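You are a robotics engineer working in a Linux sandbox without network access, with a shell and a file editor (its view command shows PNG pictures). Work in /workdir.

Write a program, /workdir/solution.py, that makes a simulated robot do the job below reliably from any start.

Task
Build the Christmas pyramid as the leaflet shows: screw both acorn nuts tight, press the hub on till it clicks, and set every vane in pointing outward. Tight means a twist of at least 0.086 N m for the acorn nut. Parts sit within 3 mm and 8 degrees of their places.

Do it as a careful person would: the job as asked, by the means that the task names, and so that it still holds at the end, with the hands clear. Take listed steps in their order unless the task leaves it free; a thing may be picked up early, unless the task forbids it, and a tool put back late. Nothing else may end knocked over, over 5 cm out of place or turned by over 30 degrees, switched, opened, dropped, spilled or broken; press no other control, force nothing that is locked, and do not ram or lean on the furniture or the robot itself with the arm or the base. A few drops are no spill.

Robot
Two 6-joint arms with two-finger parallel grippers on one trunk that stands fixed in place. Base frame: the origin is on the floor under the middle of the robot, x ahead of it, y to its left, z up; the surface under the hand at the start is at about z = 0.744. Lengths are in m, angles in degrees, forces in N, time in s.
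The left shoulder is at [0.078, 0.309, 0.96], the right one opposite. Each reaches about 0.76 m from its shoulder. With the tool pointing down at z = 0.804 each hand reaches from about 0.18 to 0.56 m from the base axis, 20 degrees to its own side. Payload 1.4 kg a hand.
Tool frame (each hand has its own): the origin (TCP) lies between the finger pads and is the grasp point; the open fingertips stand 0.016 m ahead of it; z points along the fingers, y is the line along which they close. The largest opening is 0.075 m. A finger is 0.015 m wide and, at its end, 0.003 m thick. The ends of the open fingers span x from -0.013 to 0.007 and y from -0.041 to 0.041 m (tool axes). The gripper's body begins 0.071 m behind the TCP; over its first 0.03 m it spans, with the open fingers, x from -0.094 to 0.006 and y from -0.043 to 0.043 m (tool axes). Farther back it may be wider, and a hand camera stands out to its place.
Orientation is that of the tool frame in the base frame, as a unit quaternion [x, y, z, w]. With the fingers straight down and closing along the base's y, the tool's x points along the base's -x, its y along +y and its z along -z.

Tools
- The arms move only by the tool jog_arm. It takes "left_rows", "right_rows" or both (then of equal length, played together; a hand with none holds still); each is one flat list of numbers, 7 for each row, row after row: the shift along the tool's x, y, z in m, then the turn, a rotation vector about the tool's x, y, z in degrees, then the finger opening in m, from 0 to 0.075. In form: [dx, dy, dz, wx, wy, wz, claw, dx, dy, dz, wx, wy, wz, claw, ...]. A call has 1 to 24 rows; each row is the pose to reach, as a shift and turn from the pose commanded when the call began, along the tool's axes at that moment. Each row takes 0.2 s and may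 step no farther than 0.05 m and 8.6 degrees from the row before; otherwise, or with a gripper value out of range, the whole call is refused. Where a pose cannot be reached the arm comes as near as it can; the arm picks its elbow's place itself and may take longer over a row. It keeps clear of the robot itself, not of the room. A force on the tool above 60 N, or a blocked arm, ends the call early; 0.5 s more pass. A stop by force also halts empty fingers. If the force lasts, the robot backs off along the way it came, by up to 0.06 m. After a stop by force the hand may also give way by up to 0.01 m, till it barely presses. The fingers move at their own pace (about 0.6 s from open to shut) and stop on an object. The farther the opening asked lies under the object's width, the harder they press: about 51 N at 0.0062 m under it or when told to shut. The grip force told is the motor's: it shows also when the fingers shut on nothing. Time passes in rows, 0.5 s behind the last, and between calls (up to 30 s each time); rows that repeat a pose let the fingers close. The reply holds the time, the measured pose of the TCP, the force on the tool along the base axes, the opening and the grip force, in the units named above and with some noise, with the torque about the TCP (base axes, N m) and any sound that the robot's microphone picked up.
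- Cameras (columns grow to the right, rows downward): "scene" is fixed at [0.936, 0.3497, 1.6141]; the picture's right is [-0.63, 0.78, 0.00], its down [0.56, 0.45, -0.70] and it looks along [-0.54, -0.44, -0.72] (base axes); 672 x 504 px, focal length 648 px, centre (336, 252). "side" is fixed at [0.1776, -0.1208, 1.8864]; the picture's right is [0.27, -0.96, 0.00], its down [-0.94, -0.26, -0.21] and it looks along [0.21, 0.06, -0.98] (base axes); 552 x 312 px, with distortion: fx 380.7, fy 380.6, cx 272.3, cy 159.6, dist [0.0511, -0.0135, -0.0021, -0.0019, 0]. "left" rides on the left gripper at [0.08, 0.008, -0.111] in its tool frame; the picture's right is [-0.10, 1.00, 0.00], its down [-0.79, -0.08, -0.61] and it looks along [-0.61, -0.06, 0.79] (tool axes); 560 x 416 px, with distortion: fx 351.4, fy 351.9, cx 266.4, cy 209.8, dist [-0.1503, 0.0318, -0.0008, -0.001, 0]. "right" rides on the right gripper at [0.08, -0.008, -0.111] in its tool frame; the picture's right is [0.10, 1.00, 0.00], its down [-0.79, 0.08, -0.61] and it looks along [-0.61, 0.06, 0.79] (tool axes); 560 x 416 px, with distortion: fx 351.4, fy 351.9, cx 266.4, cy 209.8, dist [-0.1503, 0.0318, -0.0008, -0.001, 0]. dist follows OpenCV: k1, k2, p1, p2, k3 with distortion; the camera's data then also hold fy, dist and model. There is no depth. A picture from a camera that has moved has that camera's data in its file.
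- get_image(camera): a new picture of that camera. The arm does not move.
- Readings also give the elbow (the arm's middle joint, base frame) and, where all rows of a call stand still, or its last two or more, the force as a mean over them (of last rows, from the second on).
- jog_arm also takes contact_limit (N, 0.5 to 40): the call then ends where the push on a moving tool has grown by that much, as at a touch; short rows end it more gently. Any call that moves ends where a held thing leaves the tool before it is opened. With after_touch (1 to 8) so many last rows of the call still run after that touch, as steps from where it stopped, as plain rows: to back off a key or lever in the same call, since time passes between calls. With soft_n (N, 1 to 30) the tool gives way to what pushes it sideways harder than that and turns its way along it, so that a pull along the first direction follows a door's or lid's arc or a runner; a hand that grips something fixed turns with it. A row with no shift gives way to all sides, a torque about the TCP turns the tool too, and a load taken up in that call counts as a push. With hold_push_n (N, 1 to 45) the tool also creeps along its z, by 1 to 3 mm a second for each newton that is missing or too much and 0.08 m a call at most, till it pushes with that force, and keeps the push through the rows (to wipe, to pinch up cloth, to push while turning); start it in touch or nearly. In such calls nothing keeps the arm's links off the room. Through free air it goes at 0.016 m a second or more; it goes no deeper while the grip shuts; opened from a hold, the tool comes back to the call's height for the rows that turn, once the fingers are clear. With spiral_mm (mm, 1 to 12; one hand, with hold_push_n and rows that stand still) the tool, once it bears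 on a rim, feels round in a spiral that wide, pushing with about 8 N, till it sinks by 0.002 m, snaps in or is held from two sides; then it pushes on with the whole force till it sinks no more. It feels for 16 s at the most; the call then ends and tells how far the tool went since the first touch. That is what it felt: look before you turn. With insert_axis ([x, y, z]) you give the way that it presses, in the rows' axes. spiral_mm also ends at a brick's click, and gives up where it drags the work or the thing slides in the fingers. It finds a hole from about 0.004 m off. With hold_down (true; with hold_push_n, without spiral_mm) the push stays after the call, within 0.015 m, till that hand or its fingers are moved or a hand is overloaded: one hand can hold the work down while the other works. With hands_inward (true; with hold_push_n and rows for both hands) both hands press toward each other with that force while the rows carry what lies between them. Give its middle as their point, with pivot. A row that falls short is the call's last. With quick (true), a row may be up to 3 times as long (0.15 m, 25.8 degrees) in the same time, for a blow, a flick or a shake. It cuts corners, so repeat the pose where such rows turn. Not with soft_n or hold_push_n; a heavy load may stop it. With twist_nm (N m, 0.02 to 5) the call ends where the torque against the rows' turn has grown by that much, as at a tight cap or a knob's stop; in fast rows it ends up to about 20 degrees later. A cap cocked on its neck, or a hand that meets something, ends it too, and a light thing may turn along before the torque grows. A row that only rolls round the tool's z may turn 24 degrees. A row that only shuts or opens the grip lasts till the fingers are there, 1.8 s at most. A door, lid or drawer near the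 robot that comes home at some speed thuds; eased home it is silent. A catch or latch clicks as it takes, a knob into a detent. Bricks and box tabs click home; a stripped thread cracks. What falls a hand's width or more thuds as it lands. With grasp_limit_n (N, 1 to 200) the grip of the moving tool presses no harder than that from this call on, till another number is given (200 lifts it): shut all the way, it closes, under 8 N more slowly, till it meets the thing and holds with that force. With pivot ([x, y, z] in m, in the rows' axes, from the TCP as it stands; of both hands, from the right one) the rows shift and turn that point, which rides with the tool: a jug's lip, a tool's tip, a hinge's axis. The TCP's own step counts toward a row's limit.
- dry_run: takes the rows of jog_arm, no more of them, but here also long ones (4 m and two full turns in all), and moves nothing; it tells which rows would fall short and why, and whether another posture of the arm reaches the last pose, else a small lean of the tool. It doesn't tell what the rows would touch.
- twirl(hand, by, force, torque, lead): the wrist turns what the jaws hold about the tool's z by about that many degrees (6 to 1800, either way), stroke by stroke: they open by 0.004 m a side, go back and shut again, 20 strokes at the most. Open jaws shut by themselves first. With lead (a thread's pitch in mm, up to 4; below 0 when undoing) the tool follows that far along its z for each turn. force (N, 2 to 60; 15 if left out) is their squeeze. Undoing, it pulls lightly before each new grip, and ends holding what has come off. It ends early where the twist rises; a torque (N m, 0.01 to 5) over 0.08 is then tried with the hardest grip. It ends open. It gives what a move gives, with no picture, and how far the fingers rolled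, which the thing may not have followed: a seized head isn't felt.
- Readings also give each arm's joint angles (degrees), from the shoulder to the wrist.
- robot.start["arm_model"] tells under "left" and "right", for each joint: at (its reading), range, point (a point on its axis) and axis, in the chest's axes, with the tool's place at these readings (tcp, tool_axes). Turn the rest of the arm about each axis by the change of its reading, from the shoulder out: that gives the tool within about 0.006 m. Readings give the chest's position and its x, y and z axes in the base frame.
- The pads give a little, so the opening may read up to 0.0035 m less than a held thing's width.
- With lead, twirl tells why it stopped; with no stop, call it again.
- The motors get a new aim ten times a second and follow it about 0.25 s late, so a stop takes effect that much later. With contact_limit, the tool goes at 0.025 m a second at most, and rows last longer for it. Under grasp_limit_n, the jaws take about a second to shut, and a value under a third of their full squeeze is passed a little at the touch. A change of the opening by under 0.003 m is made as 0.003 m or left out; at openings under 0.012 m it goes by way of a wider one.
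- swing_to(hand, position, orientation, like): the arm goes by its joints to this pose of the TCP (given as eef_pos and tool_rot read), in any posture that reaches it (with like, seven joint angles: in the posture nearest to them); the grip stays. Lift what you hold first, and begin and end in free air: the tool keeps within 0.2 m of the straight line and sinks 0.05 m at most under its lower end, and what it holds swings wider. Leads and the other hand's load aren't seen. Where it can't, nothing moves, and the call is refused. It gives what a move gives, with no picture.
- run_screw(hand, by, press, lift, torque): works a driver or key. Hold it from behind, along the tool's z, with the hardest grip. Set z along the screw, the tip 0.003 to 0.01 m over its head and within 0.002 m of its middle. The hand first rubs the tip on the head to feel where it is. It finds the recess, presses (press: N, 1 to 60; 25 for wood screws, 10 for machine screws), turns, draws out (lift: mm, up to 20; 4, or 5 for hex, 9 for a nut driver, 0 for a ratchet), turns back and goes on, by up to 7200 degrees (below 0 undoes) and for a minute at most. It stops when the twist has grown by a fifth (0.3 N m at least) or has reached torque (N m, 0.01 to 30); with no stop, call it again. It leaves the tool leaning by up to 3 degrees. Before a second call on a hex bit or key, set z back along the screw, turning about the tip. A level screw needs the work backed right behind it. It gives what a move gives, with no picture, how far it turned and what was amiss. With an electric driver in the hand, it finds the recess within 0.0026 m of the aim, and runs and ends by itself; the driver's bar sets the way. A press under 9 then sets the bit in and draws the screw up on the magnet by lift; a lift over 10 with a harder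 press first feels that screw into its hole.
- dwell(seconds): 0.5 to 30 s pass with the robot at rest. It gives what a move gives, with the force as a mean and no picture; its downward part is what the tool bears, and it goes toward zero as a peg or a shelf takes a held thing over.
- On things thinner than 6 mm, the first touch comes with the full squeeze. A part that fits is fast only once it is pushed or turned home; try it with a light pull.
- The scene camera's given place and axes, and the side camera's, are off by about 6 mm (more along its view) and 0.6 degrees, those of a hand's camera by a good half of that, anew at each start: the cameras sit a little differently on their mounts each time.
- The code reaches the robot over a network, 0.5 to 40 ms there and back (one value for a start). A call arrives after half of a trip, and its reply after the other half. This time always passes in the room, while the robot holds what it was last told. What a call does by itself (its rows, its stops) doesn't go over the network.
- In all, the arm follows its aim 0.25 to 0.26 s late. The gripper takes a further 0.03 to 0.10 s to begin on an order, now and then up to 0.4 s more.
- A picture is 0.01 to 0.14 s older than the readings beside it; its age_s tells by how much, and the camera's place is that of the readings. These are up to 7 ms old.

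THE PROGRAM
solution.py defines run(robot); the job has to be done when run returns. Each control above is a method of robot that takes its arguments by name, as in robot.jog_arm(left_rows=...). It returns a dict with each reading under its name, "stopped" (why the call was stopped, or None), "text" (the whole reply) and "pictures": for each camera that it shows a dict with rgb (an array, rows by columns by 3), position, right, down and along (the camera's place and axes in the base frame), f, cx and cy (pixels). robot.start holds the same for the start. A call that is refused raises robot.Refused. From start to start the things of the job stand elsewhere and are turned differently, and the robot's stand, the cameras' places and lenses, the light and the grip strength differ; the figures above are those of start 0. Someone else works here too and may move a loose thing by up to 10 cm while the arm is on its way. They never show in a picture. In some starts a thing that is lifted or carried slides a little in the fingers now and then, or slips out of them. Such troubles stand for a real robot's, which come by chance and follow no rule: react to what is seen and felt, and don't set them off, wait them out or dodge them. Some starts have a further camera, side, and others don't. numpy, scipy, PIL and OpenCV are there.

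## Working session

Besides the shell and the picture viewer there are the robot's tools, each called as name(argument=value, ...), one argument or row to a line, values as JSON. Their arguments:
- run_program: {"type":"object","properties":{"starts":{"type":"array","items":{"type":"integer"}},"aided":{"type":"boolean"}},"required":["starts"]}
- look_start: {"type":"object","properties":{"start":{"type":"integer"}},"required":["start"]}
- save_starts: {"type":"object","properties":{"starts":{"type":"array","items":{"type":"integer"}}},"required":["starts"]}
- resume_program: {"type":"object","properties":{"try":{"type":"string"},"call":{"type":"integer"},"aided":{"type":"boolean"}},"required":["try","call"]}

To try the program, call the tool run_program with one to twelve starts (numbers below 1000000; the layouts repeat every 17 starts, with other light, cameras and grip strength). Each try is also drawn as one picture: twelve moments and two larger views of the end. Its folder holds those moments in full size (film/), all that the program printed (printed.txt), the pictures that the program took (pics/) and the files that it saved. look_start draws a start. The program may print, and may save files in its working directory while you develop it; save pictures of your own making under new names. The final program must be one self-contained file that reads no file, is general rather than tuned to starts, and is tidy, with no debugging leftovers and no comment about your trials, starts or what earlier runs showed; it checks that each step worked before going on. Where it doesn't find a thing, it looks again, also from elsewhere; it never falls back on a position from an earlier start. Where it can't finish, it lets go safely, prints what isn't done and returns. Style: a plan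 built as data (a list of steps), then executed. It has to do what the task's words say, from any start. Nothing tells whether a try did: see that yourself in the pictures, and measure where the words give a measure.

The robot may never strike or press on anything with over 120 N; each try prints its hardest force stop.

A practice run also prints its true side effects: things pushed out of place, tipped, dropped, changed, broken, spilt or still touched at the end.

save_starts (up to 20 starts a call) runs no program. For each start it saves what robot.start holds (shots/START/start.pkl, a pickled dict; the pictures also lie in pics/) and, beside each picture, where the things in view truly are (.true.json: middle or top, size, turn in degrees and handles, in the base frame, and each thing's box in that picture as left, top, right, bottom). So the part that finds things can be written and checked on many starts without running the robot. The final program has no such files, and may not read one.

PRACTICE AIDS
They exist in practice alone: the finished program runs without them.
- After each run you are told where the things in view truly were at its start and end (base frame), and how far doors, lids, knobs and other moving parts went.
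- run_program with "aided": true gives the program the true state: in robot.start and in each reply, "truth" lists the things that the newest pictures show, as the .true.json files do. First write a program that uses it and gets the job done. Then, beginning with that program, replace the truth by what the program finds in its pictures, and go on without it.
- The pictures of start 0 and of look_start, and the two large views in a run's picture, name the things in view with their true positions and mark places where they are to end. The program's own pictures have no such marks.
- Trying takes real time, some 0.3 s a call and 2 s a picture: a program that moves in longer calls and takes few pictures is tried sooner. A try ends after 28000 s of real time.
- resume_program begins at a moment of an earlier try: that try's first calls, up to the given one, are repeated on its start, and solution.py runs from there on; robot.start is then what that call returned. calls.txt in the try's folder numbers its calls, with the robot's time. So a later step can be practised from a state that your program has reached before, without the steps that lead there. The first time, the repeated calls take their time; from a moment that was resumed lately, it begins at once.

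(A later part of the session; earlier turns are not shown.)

```bash
cd /workdir && cat src/85_handle.py
```

```text
# ---------------------------------------------------------------------------
# Taking parts up, setting them in and putting them down.
# ---------------------------------------------------------------------------

# A way to hold a part: the hand, the grip, and the tool's pose in the part's frame.
Hold = namedtuple("Hold", "hand grip tool")
HOVER, LIFT, SHOVE, SHUT = 12 * MM, 28 * MM, 25 * MM, 4 * MM


def any_turn(costs, turns):
    """Hold costs if the part may be turned about its axis in so many ways (0: in all)."""
    count = costs.shape[-2]
    return np.min([np.roll(costs, k, axis=-2) for k in range(0, count, count // turns if turns else 1)], axis=0)


def fingertips_at(point):
    """Tool poses, turned and leaning in many ways, that have the lowest corner of the shut fingers at a point."""
    turns = spin(np.radians(np.arange(0, 360, 15)))[:, None] @ pose(rot(np.outer(np.arange(-49, 50, 7) * DEG, Y)) @ DOWN)
    turns = turns.reshape(-1, 4, 4)
    tips = np.where(turns[:, 2, :1] < 0, [FINGER[0, 1], 0, 15], [FINGER[0, 2], 0, 15]) * MM
    return shift(point) @ turns @ shift(-tips)


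class Handler:
    def __init__(self, bench, planner):
        self.bench, self.planner = bench, planner
        self.hold, self.origin, self.watchers = None, None, []

    # Choosing holds. Costs come by hand, pose, grip, yaw and lean.

    def costs(self, part, wheres, rise=LIFT, wanted=(True, True)):
        return np.array([self.planner.hold_costs(hand, part, wheres, rise, chosen)
                         for hand, chosen in zip(self.bench.hands, wanted)])

    def skewed(self, part):
        """The part's pose, and those that the pads may give it as they close."""
        centre = at(*part.kind.grips[0].point)
        return part.pose @ centre @ pose(rot([np.r_[skew, 0] * DEG for skew in ((0, 0), *part.kind.skews)])) @ inverse(centre)

    def start_costs(self, part, wanted=(True, True)):
        costs = self.costs(part, self.skewed(part), LIFT, wanted)
        costs[:, 1:] += 0.8
        return costs

    def seat_costs(self, part, wheres):
        """Costs of setting the part in, which are higher where the hand's camera does not see its foot."""
        feet = inverse(holds_on(part.kind)[0] @ self.bench.hands[0].eye)[..., :3, 3]
        costs = self.costs(part, wheres, part.kind.depth * MM + HOVER) + (angle_between(feet, Z) > 28 * DEG)
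        return any_turn(costs, part.kind.turns)

    def cheapest(self, part, costs):
        """The hold with the least cost, and the number of its pose."""
        hand, where, grip, yaw, lean = np.unravel_index(np.argmin(costs), costs.shape)
        return Hold(self.bench.hands[hand], part.kind.grips[grip], holds_on(part.kind)[0][grip, yaw, lean]), where

    def free_spots(self, part):
        """Level places with room for a part: near it, between the arms and before each of them."""
        bench, reach = self.bench, part.shape.radius + 8 * MM
        places = apply(bench.kit.pose, grid((-0.16, 0.12), (-0.15, 0.54), 0.015)).reshape(-1, 3)
        places[:, 2] = bench.floor(places)
        rings = bench.floor(places[:, None] + reach * spin(np.arange(12) * np.pi / 6)[:, :3, 0])
        places = places[(np.ptp(rings, axis=1) < MM) & (places[:, 2] < bench.kit.position[2] + MM)]
        crowd = np.vstack([apply(other.pose, other.dots) for other in bench.parts if other is not part]
                          + [apply(bench.kit.pose, np.array(RACK_PEGS + STAND_HOLES + BATTEN_ENDS) * MM)])
        room = norm((places[:, None] - crowd)[..., :2]).min(axis=1) - reach
        places, room, spots = places[room > 8 * MM], room[room > 8 * MM], []
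        feet = [hand.arm.foot for hand in bench.hands]
        nearest = min(feet, key=lambda foot: norm(foot - part.position))
        for anchor in [part.position, np.mean(feet, axis=0) + 0.2 * X, nearest + 0.42 * X] + [foot + 0.3 * X for foot in feet]:
            if len(places):
                spots.append(places[np.argmin(norm((places - anchor)[:, :2]) - 2 * np.minimum(room, 0.05))])
                apart = norm(places - spots[-1]) > 0.05
                places, room = places[apart], room[apart]
        return spots

    def resting_places(self, part):
        """Poses in which the part can be let go, and for each the number of the one in which it comes to rest."""
        bench, kind, yaws = self.bench, part.kind, spin(np.radians(np.arange(0, 360, 30)))
        wheres = [bench.kit.pose @ at(*place) for place in HOLDERS.get(part.name, ())]
        wheres = [hole for hole in wheres if all(norm(other.position - hole[:3, 3]) > 20 * MM for other in bench.parts)]
        turns, tipped = [] if wheres else list(yaws if kind.turns else yaws[:1]), []
        if part.tilt > 10 * DEG:
            turns += list(yaws @ pose(rot(np.r_[kind.rests[0], 0] * DEG)))
            tipped = list(yaws @ pose(rot(kind.settle * DEG * Y))) if kind.settle else []
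        for x, y, _ in STAND_HOLES:
            nest = bench.kit.pose @ at(x, y, STAND_TOP + kind.patch.radius - 0.5)
            if all(norm(other.position - nest[:3, 3]) > 30 * MM for other in bench.parts):
                wheres += [nest @ yaw @ pose(rot(tilt * DEG * Y)) @ inverse(at(*kind.patch.point))
                           for tilt in kind.nests for yaw in yaws]
        rests = list(range(len(wheres)))
        for spot in self.free_spots(part):
            rests += [len(wheres) + k for k in range(len(turns))] + [len(wheres)] * len(tipped)
            wheres += [bench.landed(part.shape, shift(spot) @ turn @ shift(-part.shape.centre)) for turn in turns + tipped]
        return np.array(wheres), rests

    def stopover(self, part, ends):
        """The hold and the pose to put the part down in that begin the best way to the seat, if there is one."""
        wheres, rests = self.resting_places(part)
        if not rests:
            raise Trouble(f"there is no room to put the {part.name} down")
        level = np.abs((wheres[:, None, None, None] @ holds_on(part.kind)[0])[..., 2, 1]) < 0.01
        there, onward = any_turn(self.costs(part, wheres, wanted=(level, level)), part.kind.turns), ends
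        for _ in range(3):
            stops = there + 1.5 + (there + onward).min(axis=(0, 2, 3, 4), keepdims=True)[:, rests]
            onward = np.minimum(ends, stops.min(axis=1, keepdims=True))
        costs = self.start_costs(part).min(axis=1, keepdims=True) + stops
        hold, index = self.cheapest(part, costs)
        return (hold, wheres[index]) if costs.min() < np.inf else (None, None)

    def shove(self, part):
        """Pushes a part that cannot be gripped where it lies a little way, to where there is more room."""
        bench, planner, options = self.bench, self.planner, []
        dots, corners = apply(part.pose, part.dots), apply(part.pose, part.shape.corners) - part.middle
        others = [thing for thing in bench.things if thing is not part]
        for way in spin(np.arange(12) * np.pi / 6)[:, :3, 0]:
            if way @ bench.kit.pose[:3, 0] < 0 and apply(inverse(bench.kit.pose), part.middle)[0] < -140 * MM:
                continue
            track = dots + 3 * MM * Z + np.linspace(0.3, 1, 4)[:, None, None] * SHOVE * way
            onward = self.costs(part, [bench.landed(part.shape, shift(SHOVE * way) @ part.pose)]).min()
            if onward == np.inf or planner.gaps_to(others, track, 0.0).min() < 0:
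                continue
            point = part.middle + way * (np.min(corners @ way) - 7 * MM)
            point[2] = max(point[2] - 3 * MM, bench.floor(point) + 3 * MM)
            tools, stroke = fingertips_at(point), shift((SHOVE + 3 * MM) * way)
            for hand in bench.hands:
                costs = planner.costs(hand, tools, SHUT)
                for stage in (shift(LIFT * Z), stroke):
                    costs[costs < np.inf] += planner.costs(hand, stage @ tools[costs < np.inf], SHUT, part)
                options.append((onward + costs.min() / 3, hand, tools[np.argmin(costs)], stroke))
        cost, hand, tool, stroke = min(options, key=lambda option: option[0], default=[np.inf] * 4)
        part.sure = False
        if cost == np.inf:
            raise Trouble(f"the {part.name} cannot be taken where it lies")
        hand.opening = SHUT
        planner.go(hand, shift(LIFT * Z) @ tool)
        bench.look(hand)
        hand.glide(shift(LIFT * Z) @ tool, tool, stroke @ tool, shift(LIFT * Z) @ stroke @ tool, step=3 * MM)
        part.come_loose()
        part.local = stroke @ part.local

    # Gripping and letting go.

    def reach_for(self, part, hold):
        """Brings the open fingers before a part, and gives the view from there, as a list."""
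        hold.hand.opening = hold.grip.opening * MM
        self.planner.go(hold.hand, part.pose @ hold.tool @ at(0, 0, -hold.grip.back))
        return [self.bench.look(hold.hand)]

    def close_on(self, part, hold, squeeze):
        hand, tool = hold.hand, part.pose @ hold.tool
        self.hold, self.origin, self.watchers = hold, part.pose, [hand]
        hand.glide(tool @ at(0, 0, -hold.grip.back), tool @ at(0, 0, -6), free=True)
        hand.glide(tool, step=2 * MM)
        self.squeeze(part, squeeze)

    def squeeze(self, part, force):
        hand, grip, _ = self.hold
        hand.jaws(0, force)
        if abs(hand.width / MM - grip.width + 1) > 2.2 + 0.06 * grip.width:
            if part.seat is None or part.kind.twist:
                part.come_loose()
            raise Trouble(f"the {part.name} is not between the fingers")

    def pick(self, part, hold, trust):
        """Lifts a loose part. The more trust there is in its place, the poorer its outline may match."""
        hand, before, cov = hold.hand, part.local, part.cov
        wanted = [(each is hand) & np.all(holds_on(part.kind)[0] == hold.tool, axis=(-2, -1)) for each in self.bench.hands]
        skewed = self.skewed(part)[self.cheapest(part, self.start_costs(part, wanted))[1]]
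        across, hold = hold.tool[:3, 1], hold._replace(tool=inverse(part.pose) @ skewed @ hold.tool)
        views = self.reach_for(part, hold)
        fit = self.bench.measure(part, views, cov + spread((2.5, 2.5, 0.3), (0.2, 0.2, 2 * bool(part.kind.folds))))
        if fit.count < 15:
            part.local = before
        elif fit.quality < 0.5 - trust:
            part.local, part.cov, part.sure = before, cov, False
            raise Trouble(f"the {part.name} is not where it was")
        self.close_on(part, hold, part.kind.squeeze)
        part.fix_to(hand.tool)
        hand.held, part.sure = part, False
        centre = apply(part.local, np.array(hold.grip.point) * MM)
        squared = pose(tilt_onto(part.local[:3, :3] @ across, Y), centre * [1, 0, 1])
        part.local = squared @ shift(-centre) @ part.local
        hand.glide(shift(LIFT * Z) @ hand.pose)

    def let_go(self):
        (hand, grip, _), self.hold = self.hold, None
        if hand.held is not None:
            hand.held.fix_to(None)
            hand.held = None
        hand.jaws(grip.opening * MM)
        hand.anchor()
        hand.glide(hand.pose @ at(0, 0, -grip.back), step=6 * MM)
        self.bench.jolt()

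    # Carrying and setting in.

    def carry(self, wheres, rise):
        """Brings the held part above the handiest of these poses. Gives that pose's number."""
        hand, grip, _ = self.hold
        part, count = hand.held, hand.held.kind.turns or 48
        wheres = np.array(wheres)[:, None] @ spin(2 * np.pi * np.arange(count) / count)
        tools = wheres.reshape(-1, 4, 4) @ inverse(part.local)
        above = shift(rise * Z) @ tools
        seated = self.planner.costs(hand, tools, grip.opening * MM, least=-2.5 * MM)
        costs = seated + 8 * tools[:, 2, 1] ** 2 + 0.3 * norm(difference(above, hand.pose)[:, 3:])
        for stage in (above, tools @ at(0, 0, -grip.back)):
            alive = costs < np.inf
            costs[alive] += self.planner.costs(hand, stage[alive], grip.opening * MM, least=-2.5 * MM)
        for turned in range(1, int(part.kind.twist / 360 * count) + 1):
            costs += np.minimum(np.roll(seated.reshape(-1, count), turned, axis=1).ravel(), 5) / 8
        if costs.min() == np.inf:
            raise Trouble(f"the {part.name} cannot be set down as it is held")
        self.planner.go(hand, above[np.argmin(costs)])
        return np.argmin(costs) // count

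    def watch(self, tool):
        """Has the other hand look on from the side, for a hand's own camera is a poor judge of distance."""
        hand, grip, _ = self.hold
        helper, self.watchers = self.bench.other(hand), [hand]
        vantage = self.planner.vantage(hand, np.array([tool, tool @ at(0, 0, -grip.back)]))
        if vantage is not None:
            helper.opening, self.watchers = OPEN, [helper, hand]
            with contextlib.suppress(Trouble):
                self.planner.travel(helper, vantage)

    def work_alone(self):
        self.watchers = [self.hold.hand]
        self.planner.park(self.bench.other(self.hold.hand))

    def sight(self, host):
        """Finds where the host is, and how the held part sits in the fingers, where it may have slid."""
        part, views, found = self.hold.hand.held, self.bench.looks(self.watchers), []
        before, carried = part.local, lever(part.local[:3, 3] - PAD)
        self.bench.follow(host, views)
        for cov, tries in ((spread((1.5, 0.5, 1.5), (1.5, 3, 1)), 40), (spread((5, 0.8, 5), (3, 14, 4)), 200)):
            part.local = before
            fit = self.bench.measure(part, views, carried @ cov @ carried.T, tries)
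            found.append((fit.evidence - 0.03 * len(found) * fit.count, part.local))
        _, part.local = max(found + [(0, before)], key=lambda entry: entry[0])

    def poise(self, tool):
        """Comes down to a pose, again and again, till the held part is well in line."""
        hand = self.hold.hand
        for attempt in range(7):
            hand.glide(shift(4 * MM * Z) @ tool, tool, step=2 * MM, free=True)
            miss = hand.held.position - (tool @ hand.held.local)[:3, 3]
            if norm(miss[:2]) < (0.5 + 0.1 * attempt) * MM:
                break

    def lower(self, tool):
        """Lowers the held part bit by bit, feeling round where it catches. Tells whether it got down."""
        hand, kind = self.hold.hand, self.hold.hand.held.kind
        heights = np.linspace(kind.depth - 4.5, -2, int(kind.depth / 8) + 1) if kind.depth > 8 else [-2]
        self.bench.jolt()
        for height in np.array(heights) * MM:
            hand.glide(shift(height * Z) @ tool, step=1.5 * MM)
            for radius in (1.2 * MM, 2.4 * MM, None):
                if hand.pose[2, 3] - tool[2, 3] < max(height, 0) + 2.5 * MM:
                    break
                if radius is None:
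                    return False
                circle = radius * spin(np.arange(9) * np.pi / 4)[:, :3, 0]
                hand.glide(*shift(np.vstack([circle, np.zeros(3)]) + height * Z) @ tool, step=1.5 * MM)
        hand.press(-kind.push * Z)
        return True

    def insert(self, seats):
        """Sets the held part into one of these seats, and keeps hold of it."""
        hand, part = self.hold.hand, self.hold.hand.held
        rise, seat = part.kind.depth * MM + HOVER, None
        for attempt in range(8):
            if seat is None:
                seat = seats[self.carry([seat.pose for seat in seats], rise)]
                self.watch(part.home(seat) @ inverse(part.local))
            self.sight(seat.parent)
            tool = part.home(seat) @ inverse(part.local)
            way = difference(shift(rise * Z) @ tool, hand.pose)
            room = hand.line(shift(rise * Z) @ tool, tool, 4 * MM)[1].min()
            if norm(way[:3]) > 12 * MM or norm(way[3:]) > 10 * DEG or room < 2 * DEG:
                seat = None
                continue
            tool = shift(RANDOM.normal(size=3) * [1, 1, 0] * min(0.2 * attempt, 1) * MM) @ tool
            self.poise(shift((part.kind.depth + 4.5) * MM * Z) @ tool)
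            if self.lower(tool):
                self.sight(seat.parent)
                if part.sits_in(seat, min(part.kind.depth / 2, 4)):
                    return seat
            if "other arm" in hand.reply["text"]:
                self.work_alone()
            hand.glide(shift(rise * Z) @ tool, step=3 * MM)
        raise Trouble(f"the {part.name} does not go in")

    def put_down(self, where):
        hand, part, kit = self.hold.hand, self.hold.hand.held, self.bench.kit
        place = Node(inverse(kit.pose) @ where, parent=kit)
        if part.name in HOLDERS and where[2, 2] > 0.99:
            self.insert([place])
            part.sure = True
        else:
            self.carry([where], LIFT)
            self.watchers = [hand]
            self.sight(kit)
            tool = part.home(place) @ inverse(part.local)
            hand.glide(shift(16 * MM * Z) @ tool, shift(-MM * Z) @ tool, step=2.5 * MM)
        self.let_go()
        part.local, part.cov = part.home(place), spread(1, 1)

    def give_back(self):
        """Frees the fingers. What they hold goes back where it came from: by sight, or else the way it came."""
        if self.hold and self.hold.hand.held:
            with contextlib.suppress(Trouble):
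                self.put_down(self.origin)
        if self.hold and self.hold.hand.held:
            tool = self.origin @ self.hold.tool
            self.planner.go(self.hold.hand, shift(LIFT * Z) @ tool)
            self.hold.hand.glide(shift(2 * MM * Z) @ tool, step=2.5 * MM)
        if self.hold:
            self.let_go()

    def wind(self, angle, torque):
        """Turns the held part on its seat, as far toward this angle as the hand is free."""
        hand, grip, _ = self.hold
        self.work_alone()
        tools = swung(hand.pose, hand.held.position, np.linspace(0, angle, int(abs(angle) / (5 * DEG)) + 2)[1:])
        free = np.maximum.accumulate(self.planner.costs(hand, tools, grip.opening * MM, least=-2.5 * MM)) < np.inf
        if free.any():
            hand.follow(hand.solve(tools[free])[0], twist_nm=torque)
```

```bash
cd /workdir && cat src/90_job.py
```

```text
# ---------------------------------------------------------------------------
# The job: the leaflet as a list of steps, and how each kind of step is done.
# ---------------------------------------------------------------------------

# A step: what is done, to which kind of part, and the part that takes it with the seats it has for it.
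Step = namedtuple("Step", "action name host seats", defaults=(None, ()))


def make_plan():
    recesses = [at(side * RECESS_SPAN, 0, DISC_TOP - RECESS_DEPTH) for side in (-1, 1)]
    sockets = [spin(k * np.pi / 3) @ at(SOCKET_SPAN, 0, HUB_TOP - PEG) for k in range(6)]
    return [
        Step("set in", "carousel", "base", [at(0, 0, WASHER_TOP)]),
        Step("set in", "spruce", "carousel", recesses),
        Step("set in", "angel", "carousel", recesses),
        *[Step("set in", "tea light", "base", [at(x, y, BASE_TOP - CUP_DEPTH)]) for x, y in CUPS],
        *[Step("set in", "pillar", "base", [at(0, side * PILLAR_SPAN, BASE_TOP - TENON)]) for side in (-1, 1)],
        Step("check", "pyramid"),
        Step("set in", "beam", "base", [at(0, 0, BEAM_SEAT) @ spin(turn) for turn in (0, np.pi)]),
        *[Step("set in", "nut", "pillar", [at(0, 0, NUT_SEAT + THREAD_LENGTH)]), Step("screw tight", "nut")] * 2,
        Step("set in", "hub", "carousel", [at(0, 0, SPINDLE_TOP - HUB_BORE)]),
        Step("press home", "hub"),
        *[Step("set in", "vane", "hub", sockets)] * 6,
        Step("check", "pyramid"),
    ]


class Job:
    ATTEMPTS = 6
    EASY, HARD = 4.0, 5.0
    RUNNING_TORQUE, TIGHT_READING = 0.05, 0.165

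    def __init__(self, robot, plan):
        self.plan, self.results = plan, {}
        self.bench = Bench(robot)
        self.planner = Planner(self.bench)
        self.finder = Finder(self.bench, self.planner)
        self.handler = Handler(self.bench, self.planner)

    def undone(self):
        """The numbers of the steps that are not done, or whose parts have come loose since."""
        return [number for number in range(len(self.plan))
                if number not in self.results or not all(part.seat for part in self.results[number])]

    def carry_out(self):
        """Works through the plan. Each action gives the parts that it has seen to, or raises Trouble."""
        actions = {"set in": self.set_in, "screw tight": self.screw_tight, "press home": self.press_home,
                   "check": self.check}
        attempts = Counter()
        while self.undone() and attempts[self.undone()[0]] < self.ATTEMPTS:
            number = self.undone()[0]
            step = self.plan[number]
            try:
                self.handler.give_back()
                self.results[number] = actions[step.action](step, attempts[number])
            except Trouble as trouble:
                print(f"{step.action} {step.name}: {trouble}")
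            attempts[number] += 1

    def withdraw(self):
        """Lets go of everything and takes the hands clear."""
        with contextlib.suppress(Trouble):
            self.handler.give_back()
        for hand in sorted(self.bench.hands, key=lambda each: -norm(each.pose[:3, 3] - self.bench.base.position)):
            try:
                self.planner.park(hand)
            except Trouble:
                hand.glide(shift(0.05 * Z) @ hand.pose)

    def check(self, step, attempt):
        """Looks the pyramid over from both sides, for parts that have been knocked out of their seats."""
        bench, views = self.bench, []
        parts = [part for part in bench.parts if part.seat and part.name in ("spruce", "angel", "tea light", "vane")]
        middle = np.mean([part.middle for part in parts], axis=0)
        for hand in bench.hands:
            views += self.finder.view_of(middle, 0.36, 35, 0, [hand])
        for name in ROTOR:
            for host in bench.built(name):
                bench.follow(host, views)
        for part in parts:
            if not bench.still_there(part, views, 0.42):
                part.come_loose()
                raise Trouble(f"a {part.name} is not seen in its seat")
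        return parts

    def take_stock(self, name):
        """Makes sure of every loose part whose place is in doubt, and that one of this kind is at hand."""
        bench = self.bench
        for _ in range(12):
            doubtful = [part for part in bench.parts if not (part.sure or part.seat)]
            if not doubtful:
                break
            views = self.finder.inspect(doubtful[0])
            if bench.missing(doubtful[0].name):
                self.finder.search(views)
        if not bench.loose(name):
            self.finder.search([])
        if not bench.loose(name):
            raise Trouble(f"no {name} is to be seen")

    # Setting a part in.

    def free_seats(self, step):
        seats = [Node(local, parent=host) for host in self.bench.built(step.host) for local in step.seats]
        taken = [part.seat.position for part in self.bench.parts if part.seat]
        return [seat for seat in seats if all(norm(seat.position - other) > 9 * MM for other in taken)]

    def set_in(self, step, attempt):
        bench, handler, seats = self.bench, self.handler, self.free_seats(step)
        for _ in range(6):
            self.take_stock(step.name)
            for part, seat in itertools.product(bench.loose(step.name), seats):
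                if part.sits_in(seat):
                    part.build_in(seat)
                    return [part]
            part = self.take(step.name, seats, 0.1 * attempt)
            if part:
                break
        else:
            raise Trouble(f"the {step.name} cannot be brought to its seat")
        seat = handler.insert(seats)
        if part.kind.twist:
            handler.wind(-part.kind.twist * DEG, 2 * self.RUNNING_TORQUE)
        handler.let_go()
        part.build_in(seat)
        views = bench.looks(handler.watchers)
        bench.follow(seat.parent, views)
        if not bench.still_there(part, views, 0.48):
            part.come_loose()
            raise Trouble(f"the {part.name} is not seen in its seat")
        return [part]

    def take(self, name, seats, trust):
        """Picks up a part in a hold that serves a seat. Failing that, makes one move toward such a hold."""
        handler, host, starts = self.handler, seats[0].parent, []
        parts = sorted(self.bench.loose(name), key=lambda part: norm(part.position[:2]))
        ends = handler.seat_costs(parts[0], [seat.pose for seat in seats]).min(axis=1, keepdims=True)
        for part in parts:
            starts.append(handler.start_costs(part).min(axis=1, keepdims=True))
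            if (starts[-1] + ends).min() < self.EASY:
                break
        starts = np.concatenate(starts, axis=1)
        cost, (hold, index) = (starts + ends).min(), handler.cheapest(parts[0], starts + ends)
        if cost > self.HARD and host.name in ROTOR:
            angles = np.radians(np.arange(-180, 180, 30))
            ends = np.concatenate([handler.seat_costs(parts[0], [seats[0].pose]) for _ in self.rotor_at(angles)], axis=1)
            bearings = np.array([heading(seat.local[:3, 3]) for seat in seats])
            turns = np.array([min(wrapped(angle + bearings[0] - bearings), key=abs) for angle in angles])
            costs = (starts.min(axis=1, keepdims=True) + ends).min(axis=(0, 2, 3, 4)) + 0.3 * np.abs(turns)
            if costs.min() < cost - 1:
                return self.turn_rotor(turns[np.argmin(costs)], host)
        if cost < np.inf:
            handler.pick(parts[index], hold, trust)
            return parts[index]
        part = parts[handler.cheapest(parts[0], starts)[1]]
        hold, where = handler.stopover(part, ends.min(axis=1, keepdims=True))
        if hold is None:
            return handler.shove(part)
        handler.pick(part, hold, trust)
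        return handler.put_down(where)

    def rotor_at(self, angles):
        """Pictures the carousel, with all that rides on it, turned by each of these angles."""
        carousel = self.bench.built("carousel")[0]
        before = carousel.local
        for angle in angles:
            carousel.local = before @ spin(angle)
            yield angle
        carousel.local = before

    def turn_rotor(self, angle, host):
        """Turns the carousel by this angle, or a good share of it, holding any part that rides on it."""
        handler, carousel = self.handler, self.bench.built("carousel")[0]
        for turn in (angle, angle / 2, angle / 4):
            options = []
            for part in [part for part in self.bench.parts if part.rides_on(host)]:
                costs, samples = np.zeros(2), np.linspace(0, turn, int(abs(turn) / (35 * DEG)) + 2)
                for _ in self.rotor_at(samples):
                    costs = np.maximum(handler.costs(part, [part.pose], 0, costs < np.inf).T, costs.T).T
                options.append((part, costs))
            part, costs = min(options, key=lambda option: option[1].min())
            if costs.min() < np.inf:
                break
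        else:
            raise Trouble("the carousel cannot be turned")
        hold = handler.cheapest(part, costs)[0]
        self.bench.follow(host, handler.reach_for(part, hold))
        handler.close_on(part, hold, 15)
        angles = turn * np.sin(np.linspace(0, np.pi / 2, int(abs(turn) / (4 * DEG)) + 4)[1:]) ** 2
        hold.hand.glide(*[part.pose @ hold.tool for _ in self.rotor_at(angles)], step=15 * MM)
        carousel.local = carousel.local @ spin(turn)
        handler.let_go()
        self.bench.follow(host, [self.bench.look(hold.hand)])

    # Screwing a nut down.

    def turning_hold(self, nut):
        """A hold from which the hand can turn far clockwise, and how far."""
        costs = self.handler.costs(nut, [nut.pose], 0)
        worst = np.maximum.accumulate(np.concatenate([np.roll(costs, k, axis=3) for k in range(14)], axis=1), axis=1)
        spans = np.radians(nut.kind.yaws[:14])
        worst += 12 / np.maximum(spans, 1e-3)[:, None, None, None]
        if worst.min() > 100:
            raise Trouble("no hand can turn the nut")
        hold, index = self.handler.cheapest(nut, worst)
        return hold, spans[index]

    def screw_tight(self, step, attempt):
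        bench, handler = self.bench, self.handler
        nut = min(bench.built(step.name), key=lambda part: part.fast)
        hold, span = self.turning_hold(nut)
        hand, torque = hold.hand, self.RUNNING_TORQUE

        def postures(start, end, step):
            angles = np.linspace(start, end, int(abs(end - start) / (step * DEG)) + 2)[1:]
            return hand.solve(nut.pose @ spin(-angles) @ hold.tool)[0]

        def turned():
            return wrapped(-heading((inverse(nut.pose) @ hand.pose @ inverse(hold.tool))[:3, 0]) - span / 2) + span / 2

        bench.follow(nut, handler.reach_for(nut, hold))
        handler.close_on(nut, hold, 14)
        for stroke in range(int(10 * 2 * np.pi / span)):
            ran_free = hand.follow(postures(0, span, 8), twist_nm=torque)
            hand.jaws(hold.grip.width * MM + 12 * MM)
            hand.anchor()
            nut.local[2, 3] = max(nut.local[2, 3] - THREAD_PITCH * MM * turned() / (2 * np.pi), NUT_SEAT * MM)
            nut.seat.local = shift(nut.local[2, 3] * Z)
            hand.follow(postures(turned(), 0, 8))
            if stroke % 3 == 0 or not ran_free:
                bench.jolt()
                bench.follow(nut, [bench.look(hand)])
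            hand.glide(nut.pose @ hold.tool)
            handler.squeeze(nut, 280 * torque if ran_free else 35)
            if not ran_free:
                if self.twist(hand, postures(0, min(span, 50 * DEG), 2)):
                    handler.let_go()
                    nut.fast = True
                    return [nut]
                torque = min(torque + 0.015, 0.1)
        raise Trouble("the nut does not get tight")

    def twist(self, hand, postures):
        """Turns on through these postures till the torque shows that the nut is tight."""
        readings = [0.0, 0.0]
        for joints in postures:
            hand.follow([joints])
            readings.append(hand.torque[2])
            if np.mean(readings[-3:]) > self.TIGHT_READING:
                return True
        return False

    # Pressing the hub on.

    def press_home(self, step, attempt):
        hub = self.bench.built(step.name)[0]
        if not any(hand.clicked for hand in self.bench.hands):
            self.press_on(hub)
        hub.local, hub.seat.local = (at(0, 0, -CLICK_TRAVEL) @ local for local in (hub.local, hub.seat.local))
        return [hub]

    def press_on(self, hub):
        """Presses on the middle of the hub with the fingertips, harder and harder, till it is heard to catch."""
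        bench, options, tools = self.bench, [], fingertips_at(apply(hub.pose, HUB_TOP * MM * Z))
        for hand in bench.hands:
            costs = sum(self.planner.costs(hand, shift(up * Z) @ tools, SHUT, hub) for up in (0, LIFT)) / 2
            for k in np.argsort(costs)[:min(np.sum(costs < np.inf), 80)]:
                give = norm(hand.strain(hand.solve(tools[k])[0], -40 * Z)[3:])
                options.append((costs[k] + give / (5 * DEG), k, hand))
        if not options:
            raise Trouble("no hand reaches the hub")
        _, k, hand = min(options, key=lambda option: option[0])
        hand.opening = SHUT
        self.planner.go(hand, shift(LIFT * Z) @ tools[k])
        bench.follow(hub, [bench.look(hand)])
        top = apply(hub.pose, HUB_TOP * MM * Z)
        tool = fingertips_at(top)[k]
        hand.glide(shift(15 * MM * Z) @ tool, shift(-2 * MM * Z) @ tool, step=2 * MM)
        for force in (8, 14, 20, 25, 30, 35, 40, 44, 48):
            hand.press(-force * Z, np.cross(top - apply(tool, PAD), -force * Z), rows=1)
            if hand.clicked or norm(hand.pose[:3, 3] - tool[:3, 3]) > 14 * MM:
                break
        for force in (8, 0):
            hand.press(-force * Z, rows=1)
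        hand.glide(shift(LIFT * Z) @ hand.pose)
        bench.jolt()
        views = [bench.look(hand)]
        bench.follow(hub, views)
        if not hand.clicked:
            if not bench.still_there(hub, views, 0.42):
                hub.come_loose()
            raise Trouble("the hub was not heard to click")


def run(robot):
    job = Job(robot, make_plan())
    try:
        job.finder.survey()
        job.carry_out()
    except (Trouble, robot.Refused) as trouble:
        print(f"Stopped: {trouble}.")
    job.withdraw()
    undone = [f"{job.plan[number].action} {job.plan[number].name}" for number in job.undone()]
    print("Not done: " + ", ".join(undone) if undone else "The pyramid is built.")
```

```bash
cd /workdir && cat src/80_find.py; cat w/stub_full.py; cat w/mock.py; cat w/t45.py | head -60
```

```text
# ---------------------------------------------------------------------------
# Finding the kit and its loose parts.
# ---------------------------------------------------------------------------

def grid(xs, ys, step, z=0.0):
    return np.stack(np.meshgrid(np.arange(*xs, step), np.arange(*ys, step), z, indexing="ij"), axis=-1)[:, :, 0]


def all_ways(step):
    """Turns that point the z axis every way, about a step apart."""
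    return [spin(yaw) @ pose(rot(tilt * Y)) for tilt in np.arange(0, np.pi + step / 2, step)
            for yaw in np.linspace(0, 2 * np.pi, int(2 * np.pi * abs(np.sin(tilt)) / step) + 1, endpoint=False)]


def peaks(values, window, count):
    """Indices of the highest local maxima of a map."""
    values = values.astype(np.float32)
    found = np.argwhere((values >= cv2.dilate(values, np.ones((window, window), np.uint8))) & (values > 0))
    return tuple(found[np.argsort(-values[tuple(found.T)])[:count]].T)


# Where to look: x and y on the board (mm), distance (m), steepness and swing (degrees).
FIRST_LOOKS = {"right": [(-30, -120, 0.36, 60, 0), (0, 0, 0.3, 50, 20)], "left": [(0, 90, 0.38, 60, 0)]}
SWEEPS = [[(-80, 190, 0.32, 75, -20), (20, 300, 0.32, 65, -30), (-70, 370, 0.32, 75, 20), (40, 380, 0.32, 60, 10)],
          [(60, 470, 0.32, 60, -20), (-120, 470, 0.32, 70, -20), (-170, 290, 0.32, 80, 0), (-150, 110, 0.32, 70, 20),
           (90, 190, 0.34, 60, 20)],
          [(-120, -30, 0.32, 70, -20), (80, -80, 0.34, 60, -20), (-70, -200, 0.32, 70, 20), (60, -300, 0.32, 60, 0),
           (-90, -380, 0.32, 70, -20)]]


class Finder:
    CERTAIN, LIKELY, POSSIBLE = 0.63, 0.54, 0.42

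    def __init__(self, bench, planner):
        self.bench, self.planner = bench, planner

    # The kit, from the fixed cameras.

    def kit_guesses(self, view, things):
        """Looks for the base's round rim, then turns the rest of the kit about it."""
        places = grid((0.2, 0.8), (-0.4, 0.4), 8 * MM, TABLE_HEIGHT + BOARD_THICKNESS * MM)
        rim, tangents = Rim((0, 0, BASE_TOP), BASE_RADIUS).edges(Z, 16 * MM)
        places = places[peaks(view.matches(places[:, :, None] + rim, tangents, 2.5).mean(axis=-1), 7, 8)]
        guesses = []
        for place in places:
            self.bench.kit.local = shift(place)
            outlines = [Outline(view, thing, things, 8) for thing in things]
            points = np.vstack([apply(o.thing.local, o.points) for o in outlines])
            tangents = np.vstack([o.tangents for o in outlines])
            turns = spin(np.radians(np.arange(-30, 31, 1.5)))
            poses = shift(place + grid((-0.008, 0.01), (-0.008, 0.01), 0.008).reshape(-1, 1, 3)) @ turns
            scores = view.matches(apply(poses, points), apply(turns, tangents), 2.0).sum(axis=-1) / (len(points) + 30)
            guesses.append((scores.max() - np.median(scores), poses.reshape(-1, 4, 4)[np.argmax(scores)]))
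        return [guess for _, guess in sorted(guesses, key=lambda entry: -entry[0])[:2]]

    def fit_kit(self, pictures):
        """Fits the kit to the fixed cameras' pictures. Tells whether it is there."""
        bench = self.bench
        views = [View(picture, Node(camera_pose(picture), spread(7, 0.5)), bench.robot_nodes() + [bench.trunk])
                 for picture in pictures]
        things, found = [bench.tray, bench.base] + bench.parts, []
        bench.kit.cov = spread((15, 15, 9), (0, 0, 1.5))
        for guess in [guess for view in views for guess in self.kit_guesses(view, things)]:
            bench.kit.local = guess
            fit = Fit(views, things, [bench.kit] + [view.camera for view in views], things)
            fit.search(200, 8).search(20, 3).refine()
            found.append((fit.quality, bench.kit.local))
            fit.undo()
            if fit.quality > 0.6:
                break
        quality, bench.kit.local = max(found, key=lambda entry: entry[0], default=(0, np.eye(4)))
        return quality > 0.5

    def find_kit(self):
        robot = self.bench.robot
        names = [name for name in robot.start["pictures"] if name not in HANDS]
        if not self.fit_kit([robot.start["pictures"][name] for name in names]):
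            self.bench.kit.local = shift(-Z)
            for hand in self.bench.hands:
                hand.glide(shift(0.05 * Z) @ hand.pose, step=12 * MM)
                self.planner.park(hand)
            if not self.fit_kit([robot.get_image(camera=name)["pictures"][name] for name in names]):
                raise Trouble("the kit is nowhere to be seen")

    # Loose parts, in views that are at hand.

    def bare(self, view):
        """Which pixels show the table, the board or the base, away from all that is known to be there."""
        bench = self.bench
        coarse = grid((4, view.size[0] + 4), (4, view.size[1] + 4), 8)[..., :2]
        rays, height = view.rays(coarse), view.camera.position[2] - bench.kit.position[2] - MM
        ends = view.camera.position + rays * height / np.maximum(-rays[:, 2:], 0.25)
        known = view.blockers + [thing for thing in bench.things if thing is not bench.base]
        bare = (view.visible(ends, known) & (rays[:, 2] < -0.35)).reshape(coarse.shape[:2])
        bare = np.kron(bare.T, np.ones((8, 8), np.uint8))[:view.size[1], :view.size[0]]
        rims = view.pixels(apply(bench.base.pose, Outline(view, bench.base, []).points))[0].astype(int)
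        bare[rims[:, 1], rims[:, 0]] = 0
        return cv2.erode(bare, np.ones((13, 13), np.uint8))

    def seeds(self, patch, views, bares):
        """Places where the views agree on a patch of this paint and size."""
        bench, step = self.bench, 4 * MM
        places = apply(bench.kit.pose, grid((-0.25, 0.18), (-0.56, 0.6), step))
        places[..., 2] = bench.floor(places) + 13 * MM
        total, count = np.zeros(places.shape[:2]), np.zeros(places.shape[:2])
        for view, bare in zip(views, bares):
            pixels, seen = view.pixels(places)
            columns, rows = pixels[seen].astype(int).T
            signs = view.painted(patch.paint) * bare if patch.paint else view.ringed(bare, patch.radius * MM, places[..., 2].mean())
            total[seen] += signs[rows, columns]
            count[seen] += 0.3 + 0.7 * bare[rows, columns]
        total, count = (cv2.GaussianBlur(a, (0, 0), 0.25 * patch.radius * MM / step) for a in (total, count))
        return places[peaks(total / (count + 0.7) - 0.03, 7, 14)]

    def lies(self, part, seed, views):
        """The likeliest ways for a part to rest with its patch near the seed: standing, lying and leaning."""
        kind, bench = part.kind, self.bench
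        own = spin(np.radians(np.arange(0, 360 / kind.folds, 12) if kind.folds else [0]))
        yaws = spin(np.radians(np.arange(0, 360, 30 if part.shape.radius < 0.05 else 12)))
        groups = [(own, 1), ([yaw @ pose(rot(np.r_[rest, 0] * DEG)) for rest in kind.rests for yaw in yaws], 2)]
        downhill = bench.downhill(seed, kind.patch.radius * MM + 4 * MM)
        if downhill is not None:
            groups.append(([pose(rot(np.cross(Z, downhill) * tilt * DEG)) @ turn for tilt in (15, 25, 35) for turn in own], 1))
        reach = max(8, 0.3 * kind.patch.radius) * MM
        shifts, likeliest = grid((-reach, reach + MM), (-reach, reach + MM), 2.6 * MM).reshape(-1, 1, 3), []
        for turns, count in groups:
            found = []
            for turn in turns:
                where, scores = bench.landed(part.shape, shift(seed) @ turn @ inverse(at(*kind.patch.point))), 0
                for view in views:
                    points, tangents = part.shape.edges(apply(inverse(where), view.camera.position), part.shape.radius / 9)
                    scores += view.matches(apply(where, points) + shifts, apply(turn, tangents), 2.0).mean(axis=1)
                found.append((scores.max(), shift(shifts[np.argmax(scores), 0]) @ where))
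            likeliest += [where for _, where in sorted(found, key=lambda entry: -entry[0])[:count]]
        return likeliest

    def examine(self, name, seed, views, guesses=()):
        """The part of this kind that best explains the edges round a seed, and how well it does."""
        bench, part = self.bench, Part(name, shift(seed))
        probes = seed + grid((-0.012, 0.013), (-0.012, 0.013), 0.012).reshape(-1, 3)
        worth = [view.visible(probes, view.blockers + bench.things).mean() / norm(view.camera.position - seed) for view in views]
        views = [views[k] for k in np.argsort(worth)[::-1][:3] if worth[k] > 0]
        if not views:
            return 0.0, part

        def fitted(where, cov, bonus):
            part.local = where
            fit = bench.measure(part, views, cov, tries=16)
            merit = fit.quality * fit.count / (fit.count + 10) + bonus
            return fit.evidence + (bonus - part.kind.grain) * fit.count, merit, part.local, 3 * fit.covariance(part)

        found = [fitted(at(0, 0, 0.7) @ where, spread((4, 4, 0.4), (0.4, 0.4, 5)), 0.01) if where[2, 2] > 0.995
                 else fitted(where, spread((4, 4, 2), (5, 5, 12)), -0.01) for where in self.lies(part, seed, views)]
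        found += [fitted(where, spread(3, 3), -0.04) for where in guesses]
        _, merit, where, _ = max(found, key=lambda entry: entry[0])
        if merit > 0.3:
            centre = np.array(part.kind.patch.point) * MM
            for turn in all_ways(30 * DEG) if part.kind.nests else [pose(where[:3, :3])]:
                tumbled, carried = shift(apply(where, centre)) @ turn @ shift(-centre), lever(-apply(turn, centre))
                found.append(fitted(tumbled, carried @ spread(3, 11) @ carried.T, -0.06))
        _, merit, part.local, part.cov = max(found, key=lambda entry: entry[0])
        if not part.kind.folds:
            part.local = part.local @ spin(heading(part.local[2, :3]))
        inside = self.planner.gaps_to(bench.parts + [bench.leaflet], apply(part.pose, part.dots), 0.0) < -MM
        return merit * (inside.mean() < 0.15), part

    def spot(self, views):
        """Adds the missing parts that these views show, and looks closer at what may be one."""
        bench, doubtful, bares = self.bench, [], [self.bare(view) for view in views]
        for name, kind in KINDS.items():
            for seed in self.seeds(kind.patch, views, bares) if bench.missing(name) else ():
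                if bench.missing(name):
                    merit, part = self.examine(name, seed, views)
                    if merit > self.CERTAIN:
                        part.sure = part.tilt < 2 * DEG and name != "nut"
                        bench.parts.append(part)
                    elif merit > self.POSSIBLE:
                        doubtful.append((merit, part))
        for _, part in sorted(doubtful, key=lambda entry: -entry[0]):
            if bench.missing(part.name) and all(norm(part.middle - other.middle) > 18 * MM for other in bench.parts):
                bench.parts.append(part)
                self.inspect(part)

    # Going to look.

    def view_of(self, target, distance, steep, swing, hands=None):
        """A view of the target from the hand that gets the best one, as a list."""
        options = [(hand, *self.planner.viewpoint(hand, target, distance, steep, swing)) for hand in hands or self.bench.hands]
        hand, tool, cost = min(options, key=lambda option: option[2] + 20 * norm(target - option[0].arm.foot))
        if cost == np.inf:
            return []
        hand.opening = OPEN
        with contextlib.suppress(Trouble):
            self.planner.go(hand, tool)
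        return [self.bench.look(hand)]

    def sweep(self, stops, hands=None):
        return [view for x, y, *how in stops for view in self.view_of(apply(self.bench.kit.pose, [x * MM, y * MM, 0]), *how, hands)]

    def inspect(self, part):
        """Looks at a loose part from two sides, and strikes it off if it is not there. Gives the views."""
        target = apply(part.pose, np.array(part.kind.patch.point) * MM)
        views = [view for how in ((45, -40), (62, 40))
                 for view in self.view_of(target, 0.21 + 1.2 * part.shape.radius, *how)]
        self.bench.parts.remove(part)
        merit, found = self.examine(part.name, target, views, [part.pose])
        if merit > self.LIKELY:
            found.sure = True
            self.bench.parts.append(found)
        return views

    def search(self, views):
        """Looks for all missing parts: in these views, then over more and more of the table."""
        for stops in [[]] + SWEEPS:
            if any(self.bench.missing(name) for name in KINDS):
                views = views[-2:] + self.sweep(stops)
                self.spot(views)

    def find_shelf(self):
        """The robot's shelf may all but overhang the kit, so it pays to know its edge, and keep just off it."""
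        bench, guess = self.bench, self.bench.trunk.local
        edge = np.array([0.19, bench.kit.position[1], 0.79])
        views = [view for hand, swing in zip(bench.hands, (10, 40)) for view in self.view_of(edge, 0.26, 55, swing, [hand])]
        bench.trunk.local = np.eye(4)
        fit = bench.measure(bench.trunk, views, spread((10, 0, 5), (0, 0, 0.7)), tries=300)
        margin = at(np.interp(fit.quality, (0.45, 0.7), (10, 4)), 0, 4)
        bench.trunk.local = margin @ bench.trunk.local if fit.quality > 0.45 and fit.count > 30 else guess

    def survey(self):
        """Finds the kit, lets each hand learn where it is from it, and finds the loose parts."""
        left, right = self.bench.hands
        self.find_kit()
        self.sweep(FIRST_LOOKS["right"], [right])
        self.spot(self.sweep(FIRST_LOOKS["left"] + SWEEPS[0], [left]))
        self.find_shelf()
        self.search([])
import sys; sys.path.insert(0,'/workdir/w')
import dbg
def run(robot): dbg.full(robot)
from harness import *
class Mock:
    Refused=RuntimeError
    def __init__(s,b): s.b=b; s.q={h.side:h.joints for h in b.hands}; s.c={h.side:h.command for h in b.hands}; s.w={h.side:h.width for h in b.hands}; s.t=0; s.turn=0
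    def rep(s,stopped=None):
        r=dict(t=s.t,stopped=stopped,text='heard: snap' if s.pressing and s.b.built('hub') else '')
        for h in s.b.hands:
            T=h.arm.forward(s.q[h.side]); j=np.zeros(7); j[h.arm.moving]=s.q[h.side]/DEG
            r.update({h.side+k:v for k,v in {'_eef_pos':T[:3,3],'_tool_rot':Rotation.from_matrix(T[:3,:3]).as_quat(),'_joint angles':j,'_gripper_width':s.w[h.side],'_ft_force':[0,0,0],'_wrist_torque':[0,0,.2],'_grip_force':0}.items()})
        return r
    def jog_arm(s,**k):
        for h in s.b.hands:
            if h.side+'_rows' in k:
                R=np.array(k[h.side+'_rows']).reshape(-1,7); s.t+=.5+.2*len(R); Ts=s.c[h.side]@pose(rot(R[:,3:6]*DEG),R[:,:3]); q,room=h.arm.solve(Ts)
                if room.min()<0: print('   MOCK unreachable',q[room.argmin()]/DEG)
                s.c[h.side]=Ts[-1]; e=q[-1]-s.q[h.side]
                if not s.pressing: 
                    for qq in q: e=qq-s.q[h.side]; s.q[h.side]=qq-np.clip(e,-h.friction(qq),h.friction(qq))
                s.w[h.side]=R[-1,6] or s.J.handler.hold.grip.width*MM-MM
                if 'twist_nm' in k:
                    s.turn+=len(R)*7.8
                    if s.turn>2300: s.turn=0; return s.rep('torque')
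        return s.rep()
    pressing=False
    def swing_to(s,hand,position,orientation): s.c[hand]=pose(Rotation.from_quat(orientation).as_matrix(),position); return s.rep()
    def get_image(s,camera): return s.rep()
    def dwell(s,seconds): s.t+=seconds; return s.rep()
P0=Hand.press
def pr(h,*a,**k): REAL[0].pressing=True; r=P0(h,*a,**k); REAL[0].pressing=False; return r
Hand.press=pr
Bench.look=lambda s,h:s.robot.get_image(camera=h.side) and types.SimpleNamespace(camera=Node(np.eye(4)))
Bench.still_there=lambda *a:True
W0=Handler.watch
def wa(s,t):
    W0(s,t); p=s.hold.hand.held.position; out.append('[%.0f %.0f]'%(angle_between(*[p-h.camera.position for h in s.bench.hands])/DEG,norm(p-s.watchers[0].camera.position)*100) if len(s.watchers)>1 else '[NONE]')
Handler.watch=wa
Bench.measure=lambda *a,**k:types.SimpleNamespace(quality=.8,count=100,evidence=45)
Bench.follow=lambda *a:1
def insp(s,p):
    t=apply(p.pose,np.array(p.kind.patch.point)*MM); v=[v for sw in(-40,40) for v in s.view_of(t,.21+1.2*p.shape.radius,50,sw)]; p.sure=True
    if getattr(p,'moved',0) and p.tilt<45*DEG: p.local=s.bench.landed(p.shape,pose(tilt_onto(p.axis,Z)@p.local[:3,:3],p.position))
    p.moved=1
    if not p.kind.folds: p.local=p.local@spin(heading(p.local[2,:3]))
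    if len(v)<2: print('  few views',p.name)
    return v
Finder.inspect=insp
S0=Part.sits_in
def si(p,seat,*a):
    r=S0(p,seat); d=difference(p.pose,p.home(seat))
    return norm(d[:3])<.006
Part.sits_in=si
C0=Handler.cheapest; out=[]
def ch(s,p,c):
    if sys._getframe(1).f_code.co_name=='pick' or c.min()==np.inf: return C0(s,p,c)
    i=np.unravel_index(np.argmin(c),c.shape); out.append('%s%s:%s%d/%.1f'%({'stopover':'STOP-','turn_rotor':'TURN-','turning_hold':'span%d-'%(15*i[1])}.get(sys._getframe(1).f_code.co_name,''),p.name[:3],'LR'[i[0]],LEANS[i[4]],c.min())); return C0(s,p,c)
Handler.cheapest=ch
def main(s):
    b,V=restore(None,s if '/' in s else f'found{s}.pkl'); J=mkjob(b); M=REAL[0]=Mock(b); M.J=J; t=time.process_time(); out.clear(); b.robot.n=0
    J.plan=[st for st in make_plan() if st.name not in KINDS or not b.missing(st.name)]
    if '/' in s: J.results=V
    J.carry_out(); J.withdraw(); und=J.undone(); print(s,'UNDONE %d'%len(und) if und else 'ok','cpu %.0f t %.0f calls %d'%(time.process_time()-t,M.t,b.robot.n),' '.join(out),flush=True)
if __name__=='__main__':
    for s in sys.argv[1:]: main(s)
from harness import *
import re
b,R=restore(None,'037_start14/probe.pkl'); P=Planner(b); P.MARGIN=.08; b.trunk.local=np.eye(4); D=[]; C=Counter()
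for i,(side,T,w,t) in enumerate(R):
    h=b.hands[side=='right']; m=re.search(r'\(row (\d+): ([^;]*); short by ([\d.]+) m and ([\d.]+)',t)
    C[m[2] if m else t[:30]]+=1
    if not m or 'body' not in m[2] or int(m[1])<3: continue
    tool=shift(min(float(m[3]),.01)*X)@T[int(m[1])-1]; q=h.arm.solve(tool[None])[0]; c,rad,own=h.balls(q,w); g=P.gaps_to([b.trunk],c,rad)[0]
    D.append((i,h,tool,q[0],w,g.min()/MM,g.argmin(),own.min()/MM,float(m[3]),float(m[4])))
if __name__=='__main__':
    print(C)
    E=[d for d in D if d[7]>0]
    for lo,hi in((0,16),(16,18),(18,24),(24,156),(156,200)):
        for w in(.022,.042,.075):
            g=[d[5] for d in E if lo<=d[6]<hi and d[4]==w]
            if g: print(lo,hi,w,len(g),np.round(np.percentile(g,[0,10,50,90,100])))
    for d in E:
        if d[0]<200 and d[2][2,3]<.785: print(d[1].side[0],'x %.0f skew %.0f lean %.0f g %.0f #%d'%(d[2][0,3]/MM,np.arcsin(abs(d[2][2,1]))/DEG,np.arcsin(-d[2][2,0])/DEG,d[5],d[6]),end='; ')
```

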